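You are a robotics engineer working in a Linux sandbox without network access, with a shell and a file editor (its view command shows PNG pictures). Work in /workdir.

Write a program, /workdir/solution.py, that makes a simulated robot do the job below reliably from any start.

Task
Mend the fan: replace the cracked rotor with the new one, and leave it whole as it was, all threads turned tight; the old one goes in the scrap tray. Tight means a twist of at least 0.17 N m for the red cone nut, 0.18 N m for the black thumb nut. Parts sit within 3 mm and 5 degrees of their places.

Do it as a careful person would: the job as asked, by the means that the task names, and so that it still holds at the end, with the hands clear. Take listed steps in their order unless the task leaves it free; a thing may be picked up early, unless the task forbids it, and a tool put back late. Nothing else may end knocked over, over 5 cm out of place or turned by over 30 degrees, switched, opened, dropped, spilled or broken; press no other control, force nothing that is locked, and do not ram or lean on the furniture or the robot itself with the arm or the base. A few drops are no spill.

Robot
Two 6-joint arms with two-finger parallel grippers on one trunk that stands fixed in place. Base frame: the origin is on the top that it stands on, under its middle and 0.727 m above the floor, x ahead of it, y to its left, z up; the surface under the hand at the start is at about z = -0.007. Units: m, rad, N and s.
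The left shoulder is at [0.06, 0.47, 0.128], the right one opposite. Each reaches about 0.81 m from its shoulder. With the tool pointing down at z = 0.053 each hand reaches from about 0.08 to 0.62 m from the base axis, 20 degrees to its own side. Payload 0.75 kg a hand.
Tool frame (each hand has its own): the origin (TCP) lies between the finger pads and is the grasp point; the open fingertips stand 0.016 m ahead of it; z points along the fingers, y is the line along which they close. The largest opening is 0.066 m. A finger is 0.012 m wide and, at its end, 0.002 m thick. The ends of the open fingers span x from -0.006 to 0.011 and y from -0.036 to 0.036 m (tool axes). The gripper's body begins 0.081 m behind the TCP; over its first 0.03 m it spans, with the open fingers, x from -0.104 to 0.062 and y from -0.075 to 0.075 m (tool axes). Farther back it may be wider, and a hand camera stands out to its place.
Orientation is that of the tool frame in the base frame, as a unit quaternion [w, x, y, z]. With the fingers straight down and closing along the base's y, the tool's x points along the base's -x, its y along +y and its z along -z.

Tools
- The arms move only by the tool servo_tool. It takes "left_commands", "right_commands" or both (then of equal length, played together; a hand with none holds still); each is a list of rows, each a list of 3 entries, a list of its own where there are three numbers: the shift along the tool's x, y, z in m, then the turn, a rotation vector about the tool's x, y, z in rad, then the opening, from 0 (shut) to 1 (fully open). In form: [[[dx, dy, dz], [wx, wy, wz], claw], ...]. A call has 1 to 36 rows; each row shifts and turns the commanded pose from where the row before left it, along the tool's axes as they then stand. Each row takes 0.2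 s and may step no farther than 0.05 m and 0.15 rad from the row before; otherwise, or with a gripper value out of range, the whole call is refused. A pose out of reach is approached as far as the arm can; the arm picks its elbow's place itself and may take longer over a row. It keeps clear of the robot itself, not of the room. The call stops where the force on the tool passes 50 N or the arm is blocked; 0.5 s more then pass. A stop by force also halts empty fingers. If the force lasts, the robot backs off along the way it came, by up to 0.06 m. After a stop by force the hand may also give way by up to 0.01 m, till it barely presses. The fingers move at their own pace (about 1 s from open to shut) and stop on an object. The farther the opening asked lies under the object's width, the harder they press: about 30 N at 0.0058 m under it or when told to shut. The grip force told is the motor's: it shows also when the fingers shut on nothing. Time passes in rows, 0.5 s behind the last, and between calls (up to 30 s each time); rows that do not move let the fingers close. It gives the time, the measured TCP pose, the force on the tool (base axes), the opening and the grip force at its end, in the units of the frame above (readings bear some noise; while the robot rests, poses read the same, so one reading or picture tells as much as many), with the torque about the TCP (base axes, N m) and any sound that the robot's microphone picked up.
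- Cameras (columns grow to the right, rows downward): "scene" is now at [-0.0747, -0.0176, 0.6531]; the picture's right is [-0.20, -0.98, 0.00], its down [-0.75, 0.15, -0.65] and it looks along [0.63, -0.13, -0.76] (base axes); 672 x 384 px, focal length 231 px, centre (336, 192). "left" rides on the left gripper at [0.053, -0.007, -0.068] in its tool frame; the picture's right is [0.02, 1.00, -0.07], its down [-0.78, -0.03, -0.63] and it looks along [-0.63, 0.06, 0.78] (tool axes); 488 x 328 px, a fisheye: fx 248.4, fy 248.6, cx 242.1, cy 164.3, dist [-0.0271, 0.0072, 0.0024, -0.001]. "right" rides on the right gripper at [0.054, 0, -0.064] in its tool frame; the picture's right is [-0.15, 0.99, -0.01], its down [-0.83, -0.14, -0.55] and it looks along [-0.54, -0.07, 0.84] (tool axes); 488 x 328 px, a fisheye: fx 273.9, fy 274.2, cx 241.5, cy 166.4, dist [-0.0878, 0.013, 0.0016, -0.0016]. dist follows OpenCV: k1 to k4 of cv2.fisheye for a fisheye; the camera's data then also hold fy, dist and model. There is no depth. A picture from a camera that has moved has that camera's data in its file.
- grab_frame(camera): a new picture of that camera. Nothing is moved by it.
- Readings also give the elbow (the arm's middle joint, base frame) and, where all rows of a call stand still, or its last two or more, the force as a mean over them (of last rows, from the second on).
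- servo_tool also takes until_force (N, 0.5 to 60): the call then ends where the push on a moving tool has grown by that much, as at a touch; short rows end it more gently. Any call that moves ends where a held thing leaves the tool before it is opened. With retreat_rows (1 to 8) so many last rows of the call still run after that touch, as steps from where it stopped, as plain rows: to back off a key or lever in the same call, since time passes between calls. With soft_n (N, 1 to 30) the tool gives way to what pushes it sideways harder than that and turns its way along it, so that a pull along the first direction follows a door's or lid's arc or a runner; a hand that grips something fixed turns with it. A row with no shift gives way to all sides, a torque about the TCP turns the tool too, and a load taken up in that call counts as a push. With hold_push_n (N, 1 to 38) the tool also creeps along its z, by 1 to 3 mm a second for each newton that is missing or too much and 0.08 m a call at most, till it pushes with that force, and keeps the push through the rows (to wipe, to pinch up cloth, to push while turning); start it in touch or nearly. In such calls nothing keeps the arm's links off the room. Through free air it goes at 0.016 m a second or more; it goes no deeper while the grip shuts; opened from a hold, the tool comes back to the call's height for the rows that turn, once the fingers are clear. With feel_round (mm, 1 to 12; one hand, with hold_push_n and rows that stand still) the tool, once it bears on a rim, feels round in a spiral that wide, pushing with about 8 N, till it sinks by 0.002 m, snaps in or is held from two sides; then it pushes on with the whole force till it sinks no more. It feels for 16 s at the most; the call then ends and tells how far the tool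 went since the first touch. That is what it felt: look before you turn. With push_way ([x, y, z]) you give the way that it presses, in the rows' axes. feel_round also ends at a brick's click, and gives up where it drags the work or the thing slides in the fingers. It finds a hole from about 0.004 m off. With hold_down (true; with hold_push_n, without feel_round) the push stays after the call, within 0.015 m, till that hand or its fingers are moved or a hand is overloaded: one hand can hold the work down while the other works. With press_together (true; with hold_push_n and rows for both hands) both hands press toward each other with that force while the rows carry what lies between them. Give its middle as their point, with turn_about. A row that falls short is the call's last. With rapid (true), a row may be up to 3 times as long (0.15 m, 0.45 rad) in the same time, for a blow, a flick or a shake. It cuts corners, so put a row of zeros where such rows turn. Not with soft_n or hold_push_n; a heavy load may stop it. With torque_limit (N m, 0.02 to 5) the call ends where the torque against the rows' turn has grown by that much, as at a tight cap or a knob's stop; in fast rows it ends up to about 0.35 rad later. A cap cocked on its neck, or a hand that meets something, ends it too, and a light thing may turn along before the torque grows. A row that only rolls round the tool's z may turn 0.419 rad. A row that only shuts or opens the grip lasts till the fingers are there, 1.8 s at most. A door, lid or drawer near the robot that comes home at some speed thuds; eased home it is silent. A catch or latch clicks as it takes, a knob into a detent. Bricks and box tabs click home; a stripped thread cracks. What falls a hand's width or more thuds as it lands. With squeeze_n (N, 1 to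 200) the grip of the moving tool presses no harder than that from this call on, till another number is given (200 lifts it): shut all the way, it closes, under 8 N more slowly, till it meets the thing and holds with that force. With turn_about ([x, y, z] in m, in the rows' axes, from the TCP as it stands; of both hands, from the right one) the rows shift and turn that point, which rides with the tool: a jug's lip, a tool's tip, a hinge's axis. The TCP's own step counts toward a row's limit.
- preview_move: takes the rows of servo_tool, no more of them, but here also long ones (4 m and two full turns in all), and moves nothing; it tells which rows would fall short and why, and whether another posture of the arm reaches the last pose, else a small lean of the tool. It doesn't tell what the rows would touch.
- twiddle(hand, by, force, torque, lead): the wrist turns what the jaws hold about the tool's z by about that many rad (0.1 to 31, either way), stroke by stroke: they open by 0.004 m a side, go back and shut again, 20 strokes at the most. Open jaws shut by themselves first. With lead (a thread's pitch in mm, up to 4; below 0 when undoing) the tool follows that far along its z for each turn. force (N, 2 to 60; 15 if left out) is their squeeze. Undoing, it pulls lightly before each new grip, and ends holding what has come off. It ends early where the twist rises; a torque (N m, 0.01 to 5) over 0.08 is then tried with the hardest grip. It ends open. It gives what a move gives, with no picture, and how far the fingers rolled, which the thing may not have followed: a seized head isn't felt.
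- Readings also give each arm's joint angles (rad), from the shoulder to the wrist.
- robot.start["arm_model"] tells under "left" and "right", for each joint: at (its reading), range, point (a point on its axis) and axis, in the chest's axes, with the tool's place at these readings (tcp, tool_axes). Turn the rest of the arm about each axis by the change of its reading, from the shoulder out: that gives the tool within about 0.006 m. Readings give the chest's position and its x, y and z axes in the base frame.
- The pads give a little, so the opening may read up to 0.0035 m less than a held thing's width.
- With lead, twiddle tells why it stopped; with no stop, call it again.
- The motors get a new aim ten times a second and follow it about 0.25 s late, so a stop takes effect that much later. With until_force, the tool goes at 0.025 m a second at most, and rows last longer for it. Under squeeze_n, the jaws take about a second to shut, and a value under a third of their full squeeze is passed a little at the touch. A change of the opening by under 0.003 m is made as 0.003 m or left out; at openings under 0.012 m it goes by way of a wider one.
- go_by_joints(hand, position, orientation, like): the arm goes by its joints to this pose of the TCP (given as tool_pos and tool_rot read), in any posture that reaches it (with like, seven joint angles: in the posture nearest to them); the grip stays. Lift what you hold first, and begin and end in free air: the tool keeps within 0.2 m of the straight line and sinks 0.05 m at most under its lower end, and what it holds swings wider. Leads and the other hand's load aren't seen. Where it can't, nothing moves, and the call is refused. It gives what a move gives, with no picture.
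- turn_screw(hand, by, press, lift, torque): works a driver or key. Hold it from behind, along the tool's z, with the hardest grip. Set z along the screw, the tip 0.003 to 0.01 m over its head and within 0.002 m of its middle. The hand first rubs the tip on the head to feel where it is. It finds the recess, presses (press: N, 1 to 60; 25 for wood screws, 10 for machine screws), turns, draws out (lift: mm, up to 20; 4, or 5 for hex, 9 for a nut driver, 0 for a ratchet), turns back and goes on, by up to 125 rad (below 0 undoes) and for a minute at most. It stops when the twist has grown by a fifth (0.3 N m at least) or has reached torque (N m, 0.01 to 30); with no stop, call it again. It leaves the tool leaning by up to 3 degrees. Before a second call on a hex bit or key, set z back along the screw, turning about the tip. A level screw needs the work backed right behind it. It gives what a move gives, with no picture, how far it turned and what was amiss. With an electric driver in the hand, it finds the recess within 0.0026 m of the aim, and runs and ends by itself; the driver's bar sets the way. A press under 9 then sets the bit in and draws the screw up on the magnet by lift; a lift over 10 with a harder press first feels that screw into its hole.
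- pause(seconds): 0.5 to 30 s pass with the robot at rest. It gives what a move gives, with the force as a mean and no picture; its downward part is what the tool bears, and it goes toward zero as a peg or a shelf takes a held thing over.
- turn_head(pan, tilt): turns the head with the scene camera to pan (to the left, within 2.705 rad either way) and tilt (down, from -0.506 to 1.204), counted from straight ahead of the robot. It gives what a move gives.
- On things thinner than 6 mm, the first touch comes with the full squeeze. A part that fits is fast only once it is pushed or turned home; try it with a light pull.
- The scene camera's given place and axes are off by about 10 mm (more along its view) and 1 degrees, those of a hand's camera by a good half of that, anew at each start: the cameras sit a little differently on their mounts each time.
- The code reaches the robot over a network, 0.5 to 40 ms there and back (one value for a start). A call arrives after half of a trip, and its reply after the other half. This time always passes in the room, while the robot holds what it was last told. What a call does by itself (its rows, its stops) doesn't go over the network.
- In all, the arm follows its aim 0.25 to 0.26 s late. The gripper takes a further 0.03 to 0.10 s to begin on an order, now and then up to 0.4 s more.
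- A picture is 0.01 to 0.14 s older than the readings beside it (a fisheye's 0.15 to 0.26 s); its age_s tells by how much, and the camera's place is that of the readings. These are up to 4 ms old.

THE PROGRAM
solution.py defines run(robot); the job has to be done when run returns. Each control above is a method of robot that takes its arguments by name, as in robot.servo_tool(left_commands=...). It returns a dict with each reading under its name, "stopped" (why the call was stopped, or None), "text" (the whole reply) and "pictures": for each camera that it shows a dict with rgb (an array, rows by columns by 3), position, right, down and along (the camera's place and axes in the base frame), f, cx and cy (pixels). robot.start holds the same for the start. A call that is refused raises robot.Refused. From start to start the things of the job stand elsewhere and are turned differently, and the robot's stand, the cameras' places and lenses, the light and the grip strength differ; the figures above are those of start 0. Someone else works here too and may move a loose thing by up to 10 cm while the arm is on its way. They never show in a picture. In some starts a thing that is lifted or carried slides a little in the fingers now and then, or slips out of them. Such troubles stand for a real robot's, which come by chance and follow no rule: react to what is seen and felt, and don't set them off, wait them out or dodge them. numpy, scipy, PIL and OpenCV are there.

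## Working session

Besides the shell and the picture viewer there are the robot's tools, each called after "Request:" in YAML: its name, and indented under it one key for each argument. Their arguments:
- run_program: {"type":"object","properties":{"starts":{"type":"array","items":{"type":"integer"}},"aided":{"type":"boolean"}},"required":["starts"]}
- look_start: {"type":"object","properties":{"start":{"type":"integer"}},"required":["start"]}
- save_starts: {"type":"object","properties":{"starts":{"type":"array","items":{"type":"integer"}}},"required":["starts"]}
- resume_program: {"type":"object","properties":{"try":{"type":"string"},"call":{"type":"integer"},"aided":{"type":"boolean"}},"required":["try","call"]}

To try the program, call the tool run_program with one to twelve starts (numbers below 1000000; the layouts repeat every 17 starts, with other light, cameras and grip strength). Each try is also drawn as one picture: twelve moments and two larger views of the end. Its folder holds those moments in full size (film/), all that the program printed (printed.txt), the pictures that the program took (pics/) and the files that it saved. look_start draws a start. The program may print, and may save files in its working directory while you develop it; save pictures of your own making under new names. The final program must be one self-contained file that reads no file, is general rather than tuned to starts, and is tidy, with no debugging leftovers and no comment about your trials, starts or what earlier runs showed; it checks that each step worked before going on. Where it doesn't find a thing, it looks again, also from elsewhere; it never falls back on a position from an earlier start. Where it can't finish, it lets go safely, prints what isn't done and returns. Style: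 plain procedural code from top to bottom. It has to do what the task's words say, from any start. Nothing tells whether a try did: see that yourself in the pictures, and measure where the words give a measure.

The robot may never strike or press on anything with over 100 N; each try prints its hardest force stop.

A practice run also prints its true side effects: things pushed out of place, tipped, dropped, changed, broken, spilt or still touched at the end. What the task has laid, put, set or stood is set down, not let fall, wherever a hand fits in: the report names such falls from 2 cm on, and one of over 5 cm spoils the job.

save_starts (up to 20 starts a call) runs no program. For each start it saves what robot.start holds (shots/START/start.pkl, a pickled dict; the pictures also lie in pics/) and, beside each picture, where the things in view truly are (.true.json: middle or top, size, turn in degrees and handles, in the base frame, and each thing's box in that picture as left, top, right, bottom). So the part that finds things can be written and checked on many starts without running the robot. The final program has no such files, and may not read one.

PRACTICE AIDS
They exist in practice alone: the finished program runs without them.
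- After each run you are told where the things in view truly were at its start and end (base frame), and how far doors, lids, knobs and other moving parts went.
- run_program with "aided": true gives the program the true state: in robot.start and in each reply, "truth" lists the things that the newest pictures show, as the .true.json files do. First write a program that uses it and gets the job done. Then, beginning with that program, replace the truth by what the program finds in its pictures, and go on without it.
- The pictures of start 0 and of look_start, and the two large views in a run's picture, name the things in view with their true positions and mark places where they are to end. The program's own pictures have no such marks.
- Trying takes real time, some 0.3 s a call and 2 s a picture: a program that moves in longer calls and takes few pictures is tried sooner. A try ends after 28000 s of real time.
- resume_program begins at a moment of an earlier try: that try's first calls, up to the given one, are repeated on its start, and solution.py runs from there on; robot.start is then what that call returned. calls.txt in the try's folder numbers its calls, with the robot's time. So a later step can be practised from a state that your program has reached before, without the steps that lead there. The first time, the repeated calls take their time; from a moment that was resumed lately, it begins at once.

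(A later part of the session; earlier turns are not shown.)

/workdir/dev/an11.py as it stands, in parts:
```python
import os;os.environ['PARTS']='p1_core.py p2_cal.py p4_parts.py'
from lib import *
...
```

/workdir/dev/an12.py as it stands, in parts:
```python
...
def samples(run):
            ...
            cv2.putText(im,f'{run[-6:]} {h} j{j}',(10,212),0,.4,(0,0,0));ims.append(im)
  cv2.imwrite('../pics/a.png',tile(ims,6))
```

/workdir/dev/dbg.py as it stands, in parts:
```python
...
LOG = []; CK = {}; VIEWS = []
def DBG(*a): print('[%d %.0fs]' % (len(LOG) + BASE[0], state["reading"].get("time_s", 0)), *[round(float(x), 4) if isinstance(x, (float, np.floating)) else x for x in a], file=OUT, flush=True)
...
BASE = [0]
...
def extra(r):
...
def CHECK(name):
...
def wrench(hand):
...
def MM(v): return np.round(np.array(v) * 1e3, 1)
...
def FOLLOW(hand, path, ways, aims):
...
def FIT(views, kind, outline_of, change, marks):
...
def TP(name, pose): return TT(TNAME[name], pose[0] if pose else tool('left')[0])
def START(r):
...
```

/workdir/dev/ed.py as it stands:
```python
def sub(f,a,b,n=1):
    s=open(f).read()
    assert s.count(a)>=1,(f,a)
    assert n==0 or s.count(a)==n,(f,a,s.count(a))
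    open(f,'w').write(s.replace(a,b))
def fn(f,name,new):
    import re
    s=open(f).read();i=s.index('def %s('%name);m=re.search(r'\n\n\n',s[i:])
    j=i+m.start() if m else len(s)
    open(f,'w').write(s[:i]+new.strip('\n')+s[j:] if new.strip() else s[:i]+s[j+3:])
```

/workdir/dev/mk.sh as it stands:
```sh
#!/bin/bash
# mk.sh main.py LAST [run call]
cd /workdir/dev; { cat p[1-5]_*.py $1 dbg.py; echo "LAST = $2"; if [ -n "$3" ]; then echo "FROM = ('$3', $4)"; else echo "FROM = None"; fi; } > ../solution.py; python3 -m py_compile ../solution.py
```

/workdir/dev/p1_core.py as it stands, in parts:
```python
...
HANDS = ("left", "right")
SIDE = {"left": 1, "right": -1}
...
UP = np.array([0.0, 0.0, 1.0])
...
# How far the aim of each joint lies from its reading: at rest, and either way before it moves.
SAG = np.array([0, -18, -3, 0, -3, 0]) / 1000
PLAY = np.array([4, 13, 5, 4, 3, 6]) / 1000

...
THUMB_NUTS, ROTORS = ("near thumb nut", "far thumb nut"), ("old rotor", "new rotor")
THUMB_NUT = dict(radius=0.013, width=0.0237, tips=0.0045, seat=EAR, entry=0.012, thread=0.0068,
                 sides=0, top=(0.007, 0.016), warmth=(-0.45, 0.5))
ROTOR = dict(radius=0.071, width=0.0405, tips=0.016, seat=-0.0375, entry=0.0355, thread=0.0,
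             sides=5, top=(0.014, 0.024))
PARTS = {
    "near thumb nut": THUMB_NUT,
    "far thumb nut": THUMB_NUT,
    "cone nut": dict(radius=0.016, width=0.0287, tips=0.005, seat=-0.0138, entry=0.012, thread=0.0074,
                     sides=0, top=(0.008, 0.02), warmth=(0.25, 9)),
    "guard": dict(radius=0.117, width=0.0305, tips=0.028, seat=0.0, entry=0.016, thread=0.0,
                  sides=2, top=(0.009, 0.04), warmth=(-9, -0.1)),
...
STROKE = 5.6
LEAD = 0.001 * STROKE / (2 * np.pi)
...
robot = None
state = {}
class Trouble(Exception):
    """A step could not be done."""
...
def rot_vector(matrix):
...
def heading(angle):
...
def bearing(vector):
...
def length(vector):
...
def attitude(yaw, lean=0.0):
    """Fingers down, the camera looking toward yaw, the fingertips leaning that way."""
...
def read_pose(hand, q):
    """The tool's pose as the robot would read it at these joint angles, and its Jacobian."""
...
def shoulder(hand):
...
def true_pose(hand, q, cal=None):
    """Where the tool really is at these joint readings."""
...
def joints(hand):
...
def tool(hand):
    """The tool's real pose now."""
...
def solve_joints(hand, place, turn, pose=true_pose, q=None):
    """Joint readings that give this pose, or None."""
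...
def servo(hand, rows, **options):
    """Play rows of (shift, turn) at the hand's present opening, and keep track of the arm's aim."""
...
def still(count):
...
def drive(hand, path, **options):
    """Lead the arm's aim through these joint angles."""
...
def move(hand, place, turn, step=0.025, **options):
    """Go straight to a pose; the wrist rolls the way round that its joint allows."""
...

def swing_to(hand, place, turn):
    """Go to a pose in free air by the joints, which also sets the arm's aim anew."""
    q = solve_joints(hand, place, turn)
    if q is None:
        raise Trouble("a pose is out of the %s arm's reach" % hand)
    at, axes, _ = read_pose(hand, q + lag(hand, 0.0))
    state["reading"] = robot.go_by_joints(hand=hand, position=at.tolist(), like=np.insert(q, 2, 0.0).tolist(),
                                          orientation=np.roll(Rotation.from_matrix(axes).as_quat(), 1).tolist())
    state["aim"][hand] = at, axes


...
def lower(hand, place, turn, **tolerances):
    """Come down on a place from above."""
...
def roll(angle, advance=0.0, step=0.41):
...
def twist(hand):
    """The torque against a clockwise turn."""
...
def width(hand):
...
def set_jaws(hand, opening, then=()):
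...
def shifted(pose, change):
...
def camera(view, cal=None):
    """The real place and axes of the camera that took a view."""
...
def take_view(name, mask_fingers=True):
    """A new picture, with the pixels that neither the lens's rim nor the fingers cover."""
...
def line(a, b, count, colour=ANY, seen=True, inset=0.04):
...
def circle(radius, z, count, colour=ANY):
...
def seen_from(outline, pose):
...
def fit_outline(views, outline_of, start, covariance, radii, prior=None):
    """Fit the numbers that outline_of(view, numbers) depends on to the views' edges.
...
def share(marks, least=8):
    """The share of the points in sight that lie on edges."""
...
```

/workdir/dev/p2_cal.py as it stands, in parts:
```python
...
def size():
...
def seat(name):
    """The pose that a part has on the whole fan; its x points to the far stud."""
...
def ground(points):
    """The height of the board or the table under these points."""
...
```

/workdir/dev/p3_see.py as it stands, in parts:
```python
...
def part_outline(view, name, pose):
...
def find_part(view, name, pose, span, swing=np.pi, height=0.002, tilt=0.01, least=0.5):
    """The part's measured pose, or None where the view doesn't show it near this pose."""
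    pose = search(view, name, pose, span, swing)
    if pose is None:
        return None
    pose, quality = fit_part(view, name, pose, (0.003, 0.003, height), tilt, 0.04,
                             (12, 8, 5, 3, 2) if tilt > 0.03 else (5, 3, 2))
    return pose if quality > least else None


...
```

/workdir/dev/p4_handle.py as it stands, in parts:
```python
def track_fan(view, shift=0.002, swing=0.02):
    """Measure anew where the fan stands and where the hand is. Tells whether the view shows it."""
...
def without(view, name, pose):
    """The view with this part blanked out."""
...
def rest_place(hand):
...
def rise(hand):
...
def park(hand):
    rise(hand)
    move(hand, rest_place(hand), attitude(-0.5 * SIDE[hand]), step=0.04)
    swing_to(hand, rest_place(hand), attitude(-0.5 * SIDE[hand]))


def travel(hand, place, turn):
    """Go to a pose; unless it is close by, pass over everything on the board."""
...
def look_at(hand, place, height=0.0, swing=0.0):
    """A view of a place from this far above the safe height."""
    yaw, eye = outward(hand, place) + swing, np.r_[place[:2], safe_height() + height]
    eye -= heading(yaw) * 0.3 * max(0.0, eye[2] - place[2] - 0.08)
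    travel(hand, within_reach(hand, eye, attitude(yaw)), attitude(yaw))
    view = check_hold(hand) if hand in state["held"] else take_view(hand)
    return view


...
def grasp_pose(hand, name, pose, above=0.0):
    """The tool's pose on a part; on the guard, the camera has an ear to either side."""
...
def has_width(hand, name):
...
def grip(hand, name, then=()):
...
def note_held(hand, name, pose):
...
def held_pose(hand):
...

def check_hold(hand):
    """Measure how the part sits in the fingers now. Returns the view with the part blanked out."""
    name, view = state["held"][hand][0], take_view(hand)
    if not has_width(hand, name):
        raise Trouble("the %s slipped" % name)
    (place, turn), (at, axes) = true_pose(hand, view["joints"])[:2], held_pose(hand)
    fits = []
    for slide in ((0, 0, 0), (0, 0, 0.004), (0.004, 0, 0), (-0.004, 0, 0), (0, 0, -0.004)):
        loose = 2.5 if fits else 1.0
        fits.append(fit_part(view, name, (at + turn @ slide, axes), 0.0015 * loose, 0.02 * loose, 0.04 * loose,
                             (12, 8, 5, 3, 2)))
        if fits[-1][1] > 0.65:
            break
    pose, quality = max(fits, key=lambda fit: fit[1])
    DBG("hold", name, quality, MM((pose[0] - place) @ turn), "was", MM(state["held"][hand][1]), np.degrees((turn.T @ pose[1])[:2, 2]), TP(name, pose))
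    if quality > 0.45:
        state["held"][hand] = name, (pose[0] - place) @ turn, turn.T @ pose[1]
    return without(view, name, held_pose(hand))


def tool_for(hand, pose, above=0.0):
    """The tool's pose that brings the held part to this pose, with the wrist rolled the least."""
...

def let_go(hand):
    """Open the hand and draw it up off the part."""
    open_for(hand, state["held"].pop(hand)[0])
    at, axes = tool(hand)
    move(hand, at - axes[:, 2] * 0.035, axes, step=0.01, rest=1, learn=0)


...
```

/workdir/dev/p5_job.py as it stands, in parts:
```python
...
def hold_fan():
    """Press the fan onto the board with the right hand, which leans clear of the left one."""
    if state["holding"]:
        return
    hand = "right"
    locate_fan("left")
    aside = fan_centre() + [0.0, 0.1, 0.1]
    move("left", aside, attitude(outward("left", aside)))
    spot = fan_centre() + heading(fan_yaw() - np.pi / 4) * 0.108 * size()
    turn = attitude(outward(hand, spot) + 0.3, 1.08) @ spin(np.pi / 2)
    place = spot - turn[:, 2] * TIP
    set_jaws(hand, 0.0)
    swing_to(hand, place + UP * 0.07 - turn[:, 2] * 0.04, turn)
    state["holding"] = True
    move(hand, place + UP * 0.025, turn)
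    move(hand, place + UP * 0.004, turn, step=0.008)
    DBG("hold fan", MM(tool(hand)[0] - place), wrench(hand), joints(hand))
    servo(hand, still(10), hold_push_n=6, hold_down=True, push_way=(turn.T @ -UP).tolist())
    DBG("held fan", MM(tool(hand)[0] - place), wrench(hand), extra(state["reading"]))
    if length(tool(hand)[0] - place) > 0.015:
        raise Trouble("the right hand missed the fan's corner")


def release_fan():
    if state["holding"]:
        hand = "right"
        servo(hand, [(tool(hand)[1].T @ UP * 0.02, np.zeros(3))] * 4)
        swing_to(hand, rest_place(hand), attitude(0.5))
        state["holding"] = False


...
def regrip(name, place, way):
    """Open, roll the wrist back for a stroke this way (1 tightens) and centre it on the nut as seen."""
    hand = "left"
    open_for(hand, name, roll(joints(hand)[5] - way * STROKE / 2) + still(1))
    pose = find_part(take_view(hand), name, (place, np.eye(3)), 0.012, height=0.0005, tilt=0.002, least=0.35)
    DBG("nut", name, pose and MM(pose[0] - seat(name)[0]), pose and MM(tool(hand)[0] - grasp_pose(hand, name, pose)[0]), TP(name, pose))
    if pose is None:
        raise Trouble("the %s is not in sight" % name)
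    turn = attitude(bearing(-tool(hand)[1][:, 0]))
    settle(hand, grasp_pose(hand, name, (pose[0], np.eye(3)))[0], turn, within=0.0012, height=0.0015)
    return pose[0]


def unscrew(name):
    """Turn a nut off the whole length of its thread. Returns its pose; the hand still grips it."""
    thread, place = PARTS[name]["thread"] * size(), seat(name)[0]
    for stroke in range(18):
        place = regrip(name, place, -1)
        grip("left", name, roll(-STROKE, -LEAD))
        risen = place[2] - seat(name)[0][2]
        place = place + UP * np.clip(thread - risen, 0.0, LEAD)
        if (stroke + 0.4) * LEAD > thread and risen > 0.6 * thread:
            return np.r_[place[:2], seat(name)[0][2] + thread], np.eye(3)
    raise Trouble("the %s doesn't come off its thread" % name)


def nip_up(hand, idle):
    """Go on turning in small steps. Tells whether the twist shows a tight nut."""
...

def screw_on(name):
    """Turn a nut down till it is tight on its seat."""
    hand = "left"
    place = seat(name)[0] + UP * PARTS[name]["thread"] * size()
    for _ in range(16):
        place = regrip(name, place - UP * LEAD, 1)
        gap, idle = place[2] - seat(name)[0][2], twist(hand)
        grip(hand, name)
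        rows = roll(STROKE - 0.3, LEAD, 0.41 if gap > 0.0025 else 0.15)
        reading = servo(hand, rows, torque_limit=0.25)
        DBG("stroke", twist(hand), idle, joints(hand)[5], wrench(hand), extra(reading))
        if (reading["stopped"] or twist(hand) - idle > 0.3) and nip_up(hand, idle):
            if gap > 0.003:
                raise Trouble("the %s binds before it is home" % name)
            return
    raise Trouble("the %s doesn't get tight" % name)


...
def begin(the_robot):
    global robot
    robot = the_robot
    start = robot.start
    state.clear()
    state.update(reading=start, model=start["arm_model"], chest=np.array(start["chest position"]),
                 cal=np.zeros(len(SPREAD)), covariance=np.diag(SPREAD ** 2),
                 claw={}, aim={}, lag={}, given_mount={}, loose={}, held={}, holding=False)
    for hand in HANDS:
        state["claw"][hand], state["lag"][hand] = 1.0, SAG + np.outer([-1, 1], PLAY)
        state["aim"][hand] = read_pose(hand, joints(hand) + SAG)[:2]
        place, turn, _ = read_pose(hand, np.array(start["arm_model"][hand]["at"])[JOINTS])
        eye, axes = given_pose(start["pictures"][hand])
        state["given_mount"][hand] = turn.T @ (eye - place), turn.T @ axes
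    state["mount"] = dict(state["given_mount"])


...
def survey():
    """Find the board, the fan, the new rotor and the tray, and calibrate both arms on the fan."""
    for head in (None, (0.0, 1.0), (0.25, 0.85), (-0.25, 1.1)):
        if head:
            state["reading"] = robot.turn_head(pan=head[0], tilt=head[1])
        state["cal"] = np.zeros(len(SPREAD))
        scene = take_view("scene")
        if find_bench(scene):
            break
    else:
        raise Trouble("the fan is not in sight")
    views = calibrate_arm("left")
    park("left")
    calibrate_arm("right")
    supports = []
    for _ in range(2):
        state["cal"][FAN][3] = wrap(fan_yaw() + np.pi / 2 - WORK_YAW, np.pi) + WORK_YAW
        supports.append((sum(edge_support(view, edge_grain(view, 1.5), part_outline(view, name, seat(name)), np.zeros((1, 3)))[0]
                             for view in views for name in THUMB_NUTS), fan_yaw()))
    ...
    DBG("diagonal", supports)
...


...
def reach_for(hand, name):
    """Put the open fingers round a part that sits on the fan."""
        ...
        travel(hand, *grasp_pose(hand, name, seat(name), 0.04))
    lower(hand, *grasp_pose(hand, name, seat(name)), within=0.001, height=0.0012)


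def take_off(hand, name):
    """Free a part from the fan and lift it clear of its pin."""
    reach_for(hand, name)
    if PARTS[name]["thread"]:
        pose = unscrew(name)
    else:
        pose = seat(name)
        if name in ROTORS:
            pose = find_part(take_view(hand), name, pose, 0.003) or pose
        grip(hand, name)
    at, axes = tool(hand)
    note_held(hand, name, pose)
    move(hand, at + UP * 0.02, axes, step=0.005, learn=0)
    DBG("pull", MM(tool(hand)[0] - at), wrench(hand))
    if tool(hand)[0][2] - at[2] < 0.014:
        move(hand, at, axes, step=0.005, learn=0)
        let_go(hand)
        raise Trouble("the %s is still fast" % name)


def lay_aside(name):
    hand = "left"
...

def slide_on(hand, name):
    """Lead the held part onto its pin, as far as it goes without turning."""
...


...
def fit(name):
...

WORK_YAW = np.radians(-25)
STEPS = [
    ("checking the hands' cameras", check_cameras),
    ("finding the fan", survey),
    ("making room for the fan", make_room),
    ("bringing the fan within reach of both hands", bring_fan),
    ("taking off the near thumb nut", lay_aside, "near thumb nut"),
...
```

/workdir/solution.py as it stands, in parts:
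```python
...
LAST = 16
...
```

View /workdir/pics/a.png

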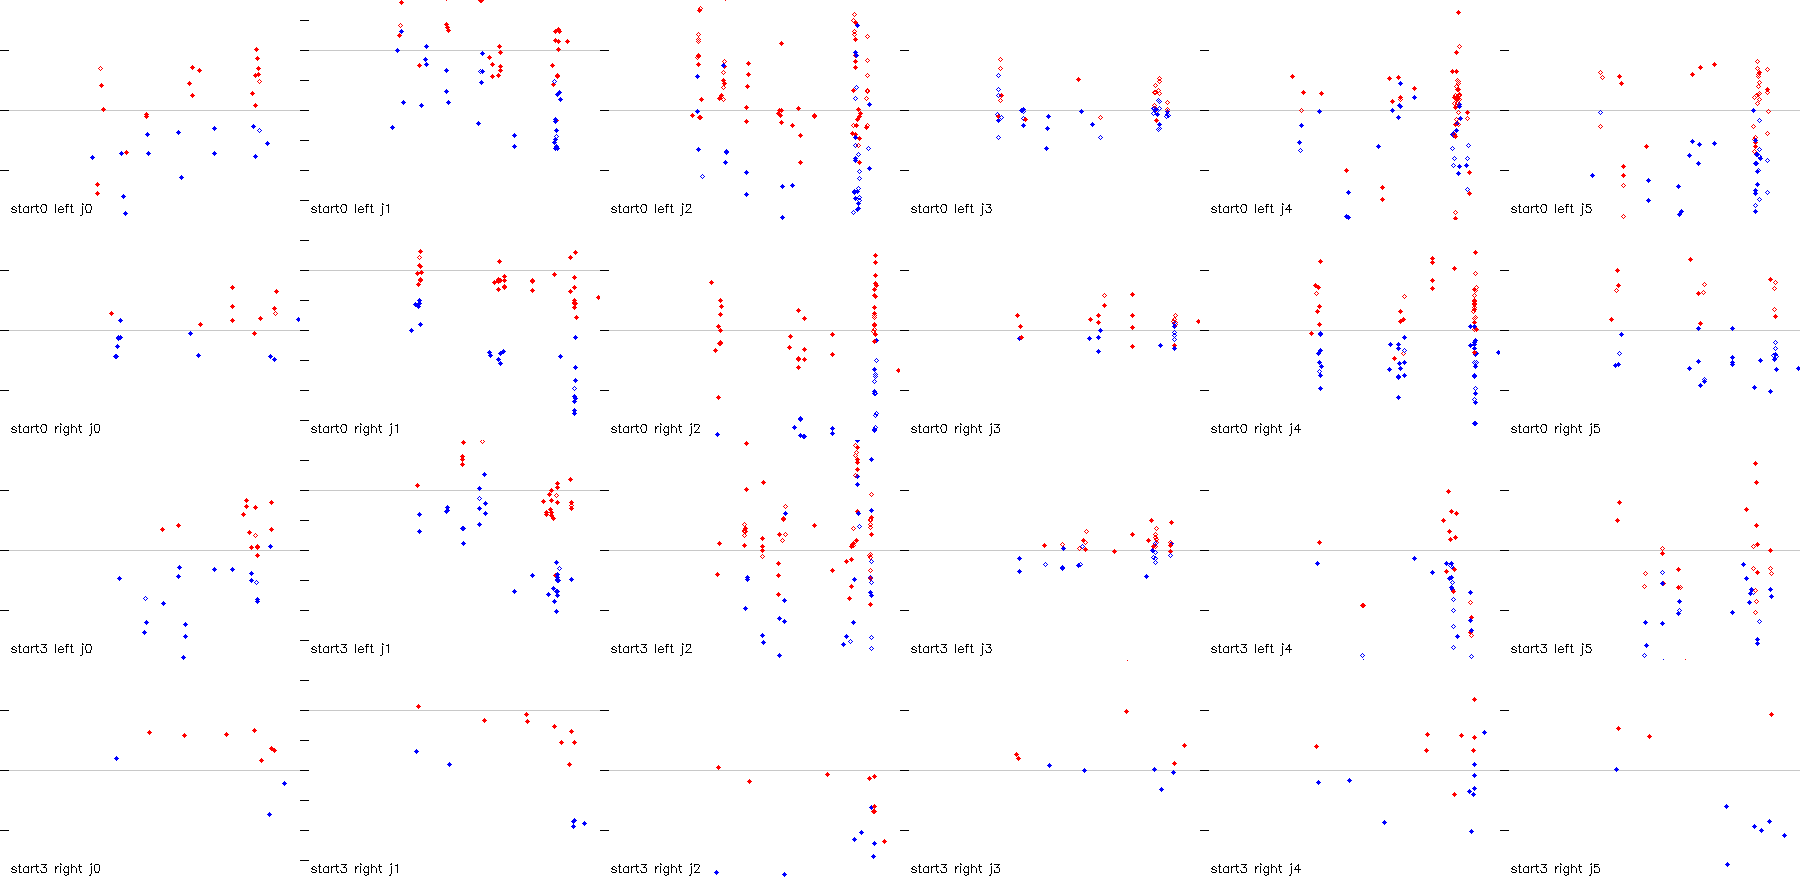

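```bash
cd /workdir/dev && cat > an13.py <<'E'
from an12 import *
ims=[]
for run in sys.argv[1:]:
    S=samples(run)
    for j in (0,1,2,4,5):
        im=np.full((170,1500,3),255,np.uint8);o=50 if j==1 else 85;cv2.line(im,(0,o),(1500,o),(200,200,200));sc=2 if j==1 else 3
        for t in range(0,750,50): cv2.putText(im,str(t),(t*2,166),0,.35,(0,0,0))
        for s in S:
            if s['h']=='left' and abs(s['q'][j]-s['q0'][j])>0.0025 and abs(s['pk'][j]-s['fin'][j])>PLAY[j]*.3:
                e=(s['pk'][j]-s['q'][j])*1e3
                cv2.circle(im,(s['i']*2,int(o-e*sc)),2,(0,0,255) if s['pk'][j]>s['fin'][j] else (255,0,0),-1 if s['n']>1 else 1)
            if s['h']=='left': cv2.circle(im,(s['i']*2,int(160-abs(s['J'][2,1])*40)),1,(0,150,0),-1)
        cv2.putText(im,f'j{j}',(10,12),0,.4,(0,0,0));ims.append(im)
cv2.imwrite('../pics/a.png',np.vstack(ims))
E
python3 an13.py 016_start0; grep -n go_by ../runs/016_start0/calls.txt | cut -c1-60
```

```text
2:2 2.5 s go_by_joints
4:4 6.3 s go_by_joints
31:31 42.7 s go_by_joints
67:67 98.2 s go_by_joints
89:89 136.6 s go_by_joints
291:291 512.9 s go_by_joints
293:293 517.2 s go_by_joints
380:380 639.4 s go_by_joints
385:385 649.6 s go_by_joints
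695:695 1160.5 s go_by_joints
719:719 1196.2 s go_by_joints
721:721 1198.1 s go_by_joints
```

View /workdir/pics/a.png

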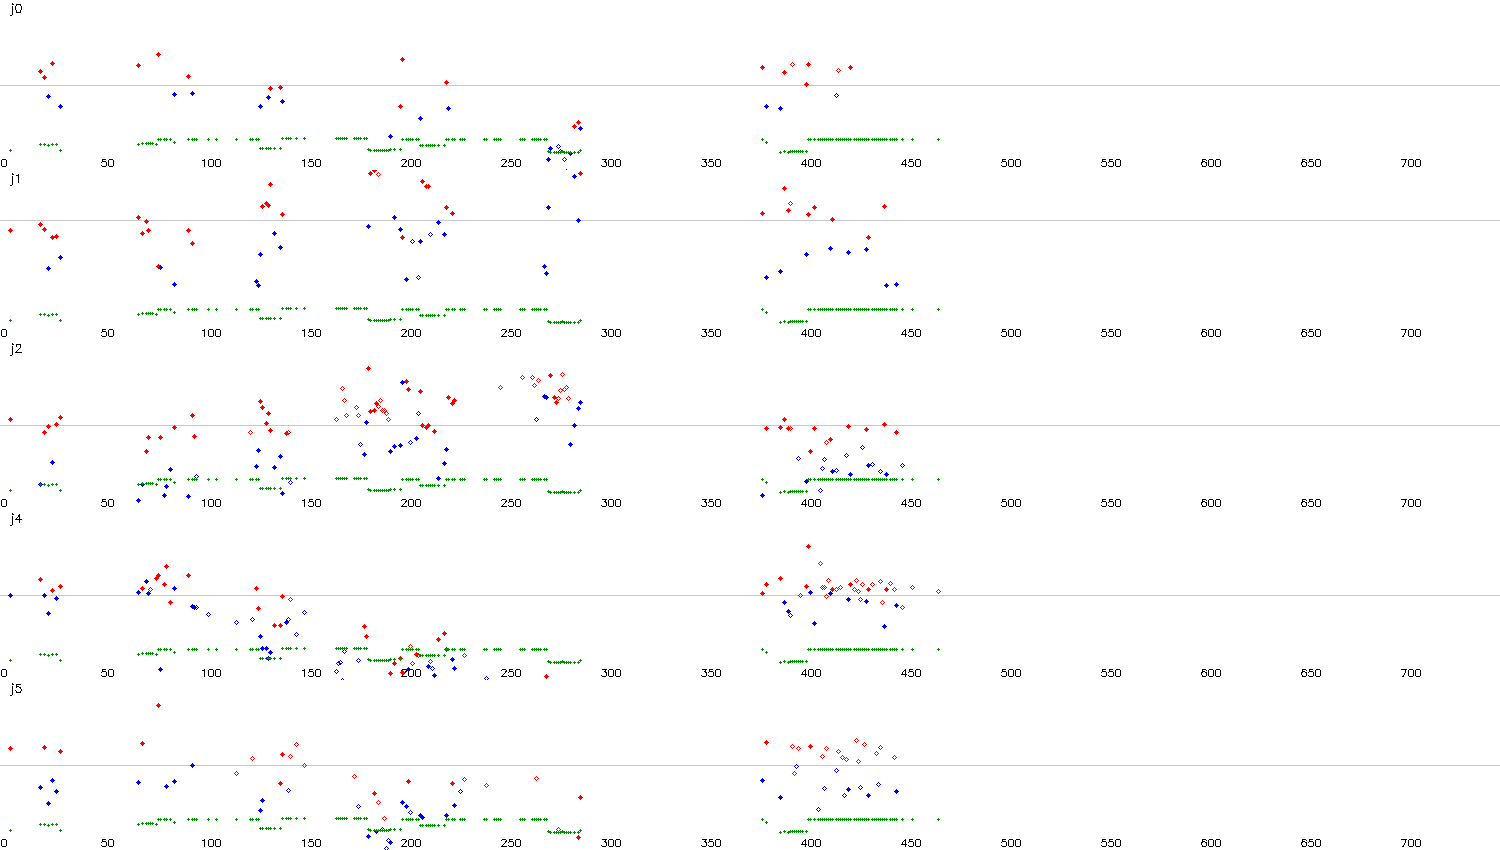

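```bash
cd /workdir/dev && python3 lg.py 016_start0 325 334 | cut -c1-200; python3 lg.py 016_start0 48 56 | cut -c1-200; grep -n "hold new" ../runs/016_start0/dbg.txt | head -2; python3 fits.py 016_start0 327 334 310 544; ls ../runs/016_start0; cat ../runs/016_start0/printed.txt | head
```

```text
325 r 3 [-18.0, 0.2, 1.0] [0.0, 0.0, 0.0] [0.2175, -0.2896, 0.1437] q [0.824, -0.353, 2.217, 0.037, 1.278, 0.012] F [1.1, 0.3, -2.2] -0.02 w 0.0572 
326 r 8 [-1.4, -3.2, 73.2] [0.0, 0.0, 0.01] [0.2195, -0.2876, 0.0708] q [0.826, -0.225, 2.372, 0.038, 1.0, 0.014] F [1.1, 0.8, -1.5] 0.05 w 0.0572 
327 grab_frame
328 r 5 [-0.5, -0.7, 25.1] [-0.0, -0.0, 0.0] [0.2192, -0.2879, 0.0455] q [0.826, -0.168, 2.417, 0.044, 0.892, 0.007] F [0.4, 1.8, -2.2] -0.06 w 0.0572 
329 r 5 [0.3, -0.7, 10.2] [0.0, 0.0, 0.0] [0.2195, -0.2896, 0.0343] q [0.82, -0.138, 2.435, 0.042, 0.852, 0.007] F [-0.1, 1.9, -2.7] 0.06 w 0.0572 
330 r 1 [0.0, 0.0, 0.0] [0.0, 0.0, 0.0] [0.2195, -0.2895, 0.0343] q [0.82, -0.138, 2.435, 0.042, 0.852, 0.016] F [1.1, 1.0, 0.0] -0.04 w 0.0385 
331 r 10 [-0.5, 4.6, -108.1] [-0.01, 0.0, -0.0] [0.2194, -0.2893, 0.1435] q [0.819, -0.351, 2.217, 0.037, 1.272, 0.024] F [1.0, 0.6, 0.3] -0.01 w 0.0385 
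332 r 16 [-305.2, 97.0, 2.9] [-0.01, 0.01, -0.48] [0.3034, 0.0258, 0.1408] q [1.1, 0.81, 0.597, 0.04, 1.745, -0.161] F [1.9, 2.8, 2.5] -0.06 w 0.0385 
333 r 7 [0.0, -0.1, 16.8] [0.0, -0.0, 0.0] [0.3025, 0.0245, 0.1197] q [1.1, 0.796, 0.695, 0.04, 1.674, -0.164] F [-3.6, -6.9, -3.6] 0.06 w 0.0385 
334 grab_frame
48 r 8 [-1.0, -2.6, 72.5] [0.0, -0.0, 0.01] [0.2165, -0.0933, 0.071] q [1.162, 0.271, 1.749, 0.033, 1.121, 0.021] F [-0.4, -0.7, -0.6] 0.05 w 0.0569 
49 grab_frame
50 r 5 [-0.6, -0.4, 25.1] [-0.0, 0.0, 0.0] [0.2156, -0.0929, 0.0458] q [1.164, 0.314, 1.778, 0.038, 1.056, 0.017] F [0.2, -0.1, -0.5] -0.03 w 0.0569 
51 r 4 [-0.2, -0.4, 10.0] [0.0, -0.0, 0.0] [0.2168, -0.0912, 0.0363] q [1.164, 0.333, 1.785, 0.035, 1.028, 0.012] F [1.1, 2.2, -0.5] 0.04 w 0.0569 
52 r 3 [0.4, 0.1, -0.1] [0.0, 0.01, 0.0] [0.216, -0.093, 0.0362] q [1.164, 0.333, 1.785, 0.035, 1.038, 0.019] F [0.2, -1.6, -0.8] 0.02 w 0.0569 
53 r 3 [-0.0, 0.2, -0.1] [-0.0, 0.0, -0.0] [0.216, -0.0919, 0.0364] q [1.164, 0.333, 1.785, 0.038, 1.031, 0.016] F [0.5, 1.0, -0.9] 0.06 w 0.0569 
54 r 1 [0.0, 0.0, 0.0] [0.0, 0.0, 0.0] [0.2158, -0.092, 0.0364] q [1.164, 0.333, 1.785, 0.038, 1.031, 0.016] F [0.7, 0.6, -0.5] 0.0 w 0.0385 
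55 r 10 [-0.2, 4.4, -107.8] [-0.0, -0.0, -0.01] [0.2148, -0.0926, 0.1433] q [1.162, 0.197, 1.6, 0.04, 1.353, 0.016] F [-0.7, -0.4, 0.5] -0.08 w 0.0385 
56 r 10 [178.4, -85.7, -4.0] [0.01, -0.01, 0.0] [0.2155, -0.2909, 0.1441] q [0.822, -0.361, 2.224, 0.04, 1.279, -0.328] F [-1.7, -0.7, -1.0] -0.01 w 0.0385 
30:[58 85s] hold new rotor 0.8559 [-0.2  0.4 31.3] was [-0.4  0.  31.5] [ 0.3702 -0.0194] ([0.223, -0.29, 0.047], -8.0, 0)
217:[334 581s] hold new rotor 0.8393 [ 0.4  0.4 36.4] was [-0.1  0.  30.5] [-1.257   0.0924] ([0.305, 0.027, 0.091], 17.0, 2)
calls.txt
ck.pkl
dbg.txt
film
film.png
fits.pkl
log.pkl
pics
printed.txt
solution.py
views.pkl
```

View /workdir/pics/a.png

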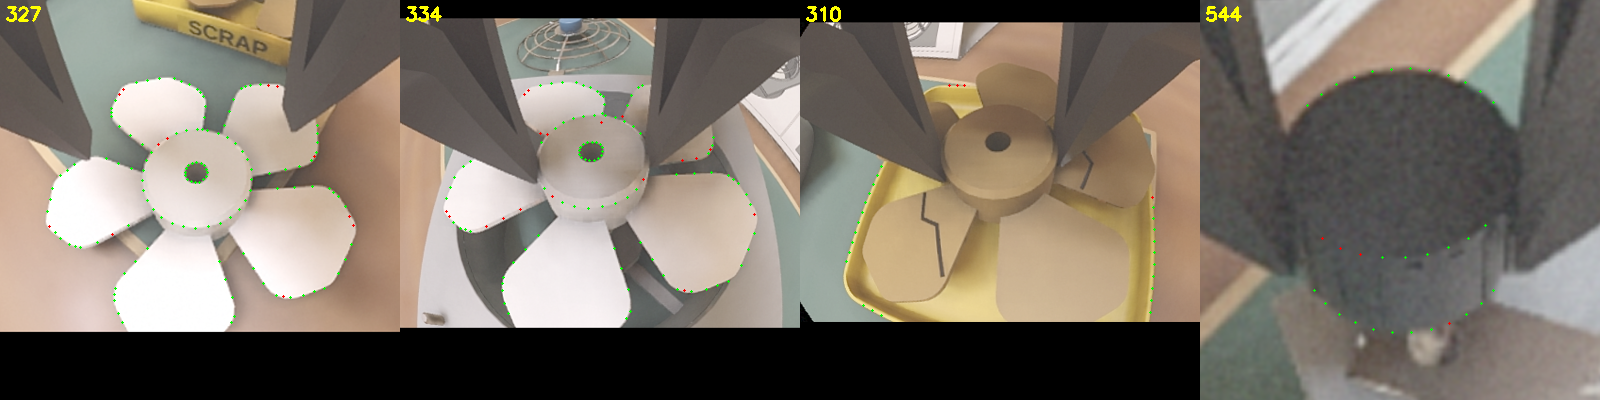

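```bash
cd /workdir/dev && python3 - <<'E'
from ed import *
f='p1_core.py'
sub(f,'''SAG = np.array([0, -18, -3, 0, -3, 0]) / 1000
PLAY = np.array([4, 13, 5, 4, 3, 6]) / 1000''','''SAG = np.array([0, -20, -7, 0, -1, 0]) / 1000
PLAY = np.array([5, 14, 6, 1.5, 2, 6]) / 1000''')
sub(f,'tips=0.016','tips=0.0135');sub(f,'tips=0.0045','tips=0.003');sub(f,'tips=0.005','tips=0.003');sub(f,'tips=0.028','tips=0.0265')
sub(f,'thread=0.0068','thread=0.006');sub(f,'thread=0.0074','thread=0.006')
fn(f,'lag','''
def lag(hand, q, way=0.0):
    """How far the aim must lie ahead of joints that move this way (-1 to 1); reach loads the shoulder."""
    behind, ahead = state["lag"][hand] * [1, 2 * abs(read_pose(hand, q)[2][2, 1]), 1, 1, 1, 1]
    return (ahead + behind) / 2 + (ahead - behind) / 2 * way
''')
fn(f,'follow','''
def follow(hand, path, rest=0, learn=0.6):
    """Take the joints along a path, leading them by their lag, and leave them unstrained."""
    ways = np.tanh(np.diff([joints(hand)] + path, axis=0) / 0.0007)
    aims = [q + lag(hand, q, way) for q, way in zip(path, ways)]
    reading = drive(hand, aims + [aims[-1]] + [path[-1] + lag(hand, path[-1])] * (1 + rest))
    if reading["stopped"]:
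        raise Trouble("the %s arm was stopped: %s" % (hand, reading["stopped"]))
    short = np.clip(path[-1] - joints(hand), -PLAY - 0.003, PLAY + 0.003)
    behind, ahead = state["lag"][hand] + learn * short * (0.7 + 0.3 * np.outer([-1, 1], ways[-1]))
    state["lag"][hand] = (ahead + behind) / 2 + np.outer([-1, 1], np.clip((ahead - behind) / 2, PLAY / 2, PLAY * 2))
    FOLLOW(hand, path, ways, aims)
''')
fn(f,'swing_to','''
def swing_to(hand, q):
    """Go to these joint angles through free air, which also sets the arm's aim anew."""
    if q is None:
        raise Trouble("a pose is out of the %s arm's reach" % hand)
    at, axes, _ = read_pose(hand, q + lag(hand, q))
    state["reading"] = robot.go_by_joints(hand=hand, position=at.tolist(), like=np.insert(q, 2, 0.0).tolist(),
                                          orientation=np.roll(Rotation.from_matrix(axes).as_quat(), 1).tolist())
    state["aim"][hand] = at, axes


def reset_aim(hand):
    """Strokes and stops make the arm's aim drift from the one kept here; start afresh."""
    state["lag"][hand] = state["lag"][hand] - state["lag"][hand].mean(0) + SAG
    try:
        swing_to(hand, joints(hand))
    except robot.Refused as refusal:
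        DBG("refused", refusal)
        state["aim"][hand] = read_pose(hand, joints(hand) + lag(hand, joints(hand)))[:2]
''')
fn(f,'settle','''
def settle(hand, place, turn, within=0.0006, height=0.002):
    """Work off what is left of the way; sideways with the wrist alone, whose joints stick the least."""
    for attempt in range(7):
        (at, axes), q = tool(hand), joints(hand)
        miss = np.r_[place - at, rot_vector(turn @ axes.T)]
        jacobian = read_pose(hand, q)[2]
        if attempt < 3 and (abs(miss[2]) > height or length(miss[:2]) > 0.005):
            q += np.linalg.solve(jacobian, miss)
        elif length(miss[:2]) > within or abs(miss[5]) > 15 * within:
            q[3:] += np.linalg.solve(jacobian[[0, 1, 5], 3:], miss[[0, 1, 5]]) * 0.8
        else:
            break
        follow(hand, [q])
    DBG("settle", attempt, MM(tool(hand)[0] - place), MM(rot_vector(turn @ tool(hand)[1].T)))
''')
sub('p4_handle.py','swing_to(hand, rest_place(hand), attitude(-0.5 * SIDE[hand]))','reset_aim(hand)')
f='p3_see.py'
fn(f,'fit_part','''
def fit_part(view, name, pose, spread, radii, axes=np.eye(3)):
    """A part's pose and how well it fits, given the spread of its shift and turn along these axes."""
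    def outline_of(view, change):
        return seen_from(part_outline(view, name, shifted(pose, change)), camera(view))

    root = np.kron(np.eye(2), axes) * spread * [1, 1, 1, 1, 1, 1 if PARTS[name]["sides"] else 0.01]
    change, _, marks = fit_outline([view], outline_of, np.zeros(6), root @ root.T, radii)
    FIT([view], name, outline_of, change, marks)
    return shifted(pose, change), share(marks[0], 24)
''')
sub(f,'(0.003, 0.003, height), tilt, 0.04,','(0.003, 0.003, height, tilt, tilt, 0.04),')
f='p4_handle.py'
fn(f,'check_hold','''
def check_hold(hand):
    """Measure how the part sits in the fingers now. Returns the view with the part blanked out."""
    (name, offset, axes), view = state["held"][hand], take_view(hand)
    if not has_width(hand, name):
        raise Trouble("the %s slipped" % name)
    place, turn, _ = true_pose(hand, view["joints"])
    fits, spread = [], np.array([0.001, 0.0003, 0.001, 0.003, 0.01, 0.02])
    for slide in np.array([[0, 0, 0], [0, 0, 3], [0, 0, 7], [5, 0, 0], [-5, 0, 0], [0, 0, -4], [5, 0, 5], [-5, 0, 5]]):
        fits.append(fit_part(view, name, (place + turn @ (offset + slide / 1000), turn @ axes),
                             spread * (4 if fits else 1), (12, 8, 5, 3, 2), turn))
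        if fits[-1][1] > 0.7:
            break
    pose, quality = max(fits, key=lambda fit: fit[1])
    DBG("hold", name, len(fits), quality, MM((pose[0] - place) @ turn), "was", MM(offset), np.degrees((turn.T @ pose[1])[:2, 2]), TP(name, pose))
    if quality > 0.45:
        state["held"][hand] = name, (pose[0] - place) @ turn, turn.T @ pose[1]
    return without(view, name, held_pose(hand))
''')
f='p5_job.py'
sub(f,'swing_to(hand, place + UP * 0.07 - turn[:, 2] * 0.04, turn)','swing_to(hand, solve_joints(hand, place + UP * 0.07 - turn[:, 2] * 0.04, turn))')
sub(f,'swing_to(hand, rest_place(hand), attitude(0.5))','swing_to(hand, solve_joints(hand, rest_place(hand), attitude(0.5)))')
sub(f,'grasp_pose(hand, name, (pose[0], np.eye(3)))[0], turn, within=0.0012, height=0.0015)','grasp_pose(hand, name, (pose[0], np.eye(3)), 0.0015)[0], turn, within=0.0015, height=0.0025)')
fn(f,'unscrew','''
def unscrew(name):
    """Turn a nut till it is seen to rise, then on past the end of its thread. Returns its pose."""
    place, strokes_left = seat(name)[0], 6
    for _ in range(18):
        place = regrip(name, place, -1)
        if not strokes_left:
            return place, np.eye(3)
        risen = place[2] - seat(name)[0][2]
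        strokes_left -= risen > 0.002
        grip("left", name, roll(-STROKE, -LEAD * (risen < 0.005)))
        place = place + UP * np.clip(PARTS[name]["thread"] - risen, 0.0, LEAD)
    raise Trouble("the %s doesn't come off its thread" % name)
''')
fn(f,'nip_up','''
def nip_up(hand):
    """Go on turning in small steps. Tells whether the twist shows a tight nut."""
    for _ in range(16):
        DBG("nip", twist(hand), joints(hand)[5])
        if twist(hand) > 0.5 or joints(hand)[5] < -2.95:
            break
        servo(hand, roll(np.clip((0.55 - twist(hand)) / 8, 0.015, 0.06)))
    return twist(hand) > 0.36
''')
fn(f,'screw_on','''
def screw_on(name):
    """Turn a nut down till it is tight on its seat."""
    hand = "left"
    place = seat(name)[0] + UP * PARTS[name]["thread"]
    for _ in range(16):
        place = regrip(name, place - UP * LEAD, 1)
        gap = place[2] - seat(name)[0][2]
        grip(hand, name)
        reading = servo(hand, roll(STROKE - 0.3, LEAD, 0.41 if gap > 0.002 else 0.15), torque_limit=0.12)
        DBG("stroke", twist(hand), joints(hand)[5], wrench(hand), extra(reading))
        if (reading["stopped"] or twist(hand) > 0.25) and nip_up(hand):
            if gap > 0.0035:
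                raise Trouble("the %s binds before it is home" % name)
            return
    raise Trouble("the %s doesn't get tight" % name)
''')
sub(f,'''    lower(hand, *grasp_pose(hand, name, seat(name)), within=0.001, height=0.0012)''','''    lower(hand, *grasp_pose(hand, name, seat(name), PARTS[name]["thread"] / 3), within=0.001, height=0.0012)''')
fn(f,'take_off','''
def take_off(hand, name):
    """Free a part from the fan and lift it clear of its pin."""
    reach_for(hand, name)
    if PARTS[name]["thread"]:
        pose = unscrew(name)
        settle(hand, grasp_pose(hand, name, pose)[0], attitude(bearing(-tool(hand)[1][:, 0])), 0.001, 0.0012)
    else:
        pose = name in ROTORS and find_part(take_view(hand), name, seat(name), 0.003) or seat(name)
    grip(hand, name)
    at, axes = tool(hand)
    note_held(hand, name, pose)
    move(hand, at + UP * 0.02, axes, step=0.005, learn=0)
    DBG("pull", MM(tool(hand)[0] - at), wrench(hand))
    if tool(hand)[0][2] - at[2] < 0.009 or state["reading"][hand + "_wrist_force"][2] < -9:
        move(hand, at, axes, step=0.005, learn=0)
        let_go(hand)
        raise Trouble("the %s is still fast" % name)
    rise(hand)
    reset_aim(hand)
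''')
fn(f,'slide_on','''
def sink(hand, place, turn, heights):
    """Go down through these heights over a place, feeling round where the part bears on its pin's rim."""
    for height in heights:
        move(hand, place + UP * height, turn, step=0.003, learn=0)
        DBG("slide", MM(height), MM(tool(hand)[0] - place), wrench(hand))
        if tool(hand)[0][2] - place[2] > height + 0.005:
            before = tool(hand)[0][2]
            servo(hand, still(5), hold_push_n=5, feel_round=4)
            DBG("felt", MM(tool(hand)[0] - place), wrench(hand), extra(state["reading"]))
            state["aim"][hand] = read_pose(hand, joints(hand))[:2]
            if tool(hand)[0][2] > before - 0.0025:
                return False
    return True


def slide_on(hand, name):
    """Lead the held part onto its pin, as far as it goes without turning."""
    entry, rest = PARTS[name]["entry"] * size(), PARTS[name]["thread"]
    heights = np.linspace(entry, rest - 0.002, int((entry - rest) / 0.008) + 2)[1:]
    for aside in [np.zeros(3)] + [heading(angle) * 0.0015 for angle in np.arange(5) * 0.8 * np.pi]:
        for above in (0.025, 0.009):
            travel(hand, *tool_for(hand, seat(name), entry + above))
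            if aside.any() and above > 0.01:
                reset_aim(hand)
            track_fan(check_hold(hand))
        place, turn = tool_for(hand, seat(name))
        move(hand, place + aside + UP * (entry + 0.003), turn, step=0.003)
        settle(hand, place + aside + UP * (entry + 0.003), turn, within=0.0005, height=0.0015)
        if sink(hand, place + aside, turn, heights):
            return
    raise Trouble("the %s doesn't go onto its pin" % name)
''')
sub(f,'''    let_go(hand)
    check_seated''','''    let_go(hand)
    reset_aim(hand)
    check_seated''')
sub(f,'state["aim"][hand] = read_pose(hand, joints(hand) + SAG)[:2]','state["aim"][hand] = read_pose(hand, joints(hand) + lag(hand, joints(hand)))[:2]')
sub(f,'''WORK_YAW = np.radians(-25)''','''def recover():
    """After a mishap: note what was lost, open empty hands and lift both clear."""
    release_fan()
    for hand in HANDS:
        if hand in state["held"] and not has_width(hand, state["held"][hand][0]):
            place = held_pose(hand)[0]
            state["loose"][state["held"].pop(hand)[0]] = np.r_[place[:2], ground(place)], np.eye(3)
        if hand not in state["held"]:
            set_jaws(hand, width(hand) + 0.012 * (state["claw"][hand] == 0))
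        rise(hand)
        reset_aim(hand)


WORK_YAW = np.radians(-25)''')
sub(f,'''    for head in (None, (0.0, 1.0)''','''    for hand in HANDS:
        park(hand)
    for head in (None, (0.0, 1.0)''')
E
cat > x9.py <<'E'
def run(r):
    first = START(r)
    for i, (what, step, *args) in enumerate(STEPS):
        if first <= i < LAST:
            for attempt in range(3):
                try:
                    if attempt: recover()
                    state['step'] = i; CHECK(what); step(*args); break
                except (Trouble, r.Refused) as t:
                    DBG('TROUBLE', what, t); print(len(LOG) + BASE[0], what, ':', t)
            else: return
    state['step'] = LAST; CHECK('end')
E
./mk.sh x9.py 16
```

```text
(no output)
```

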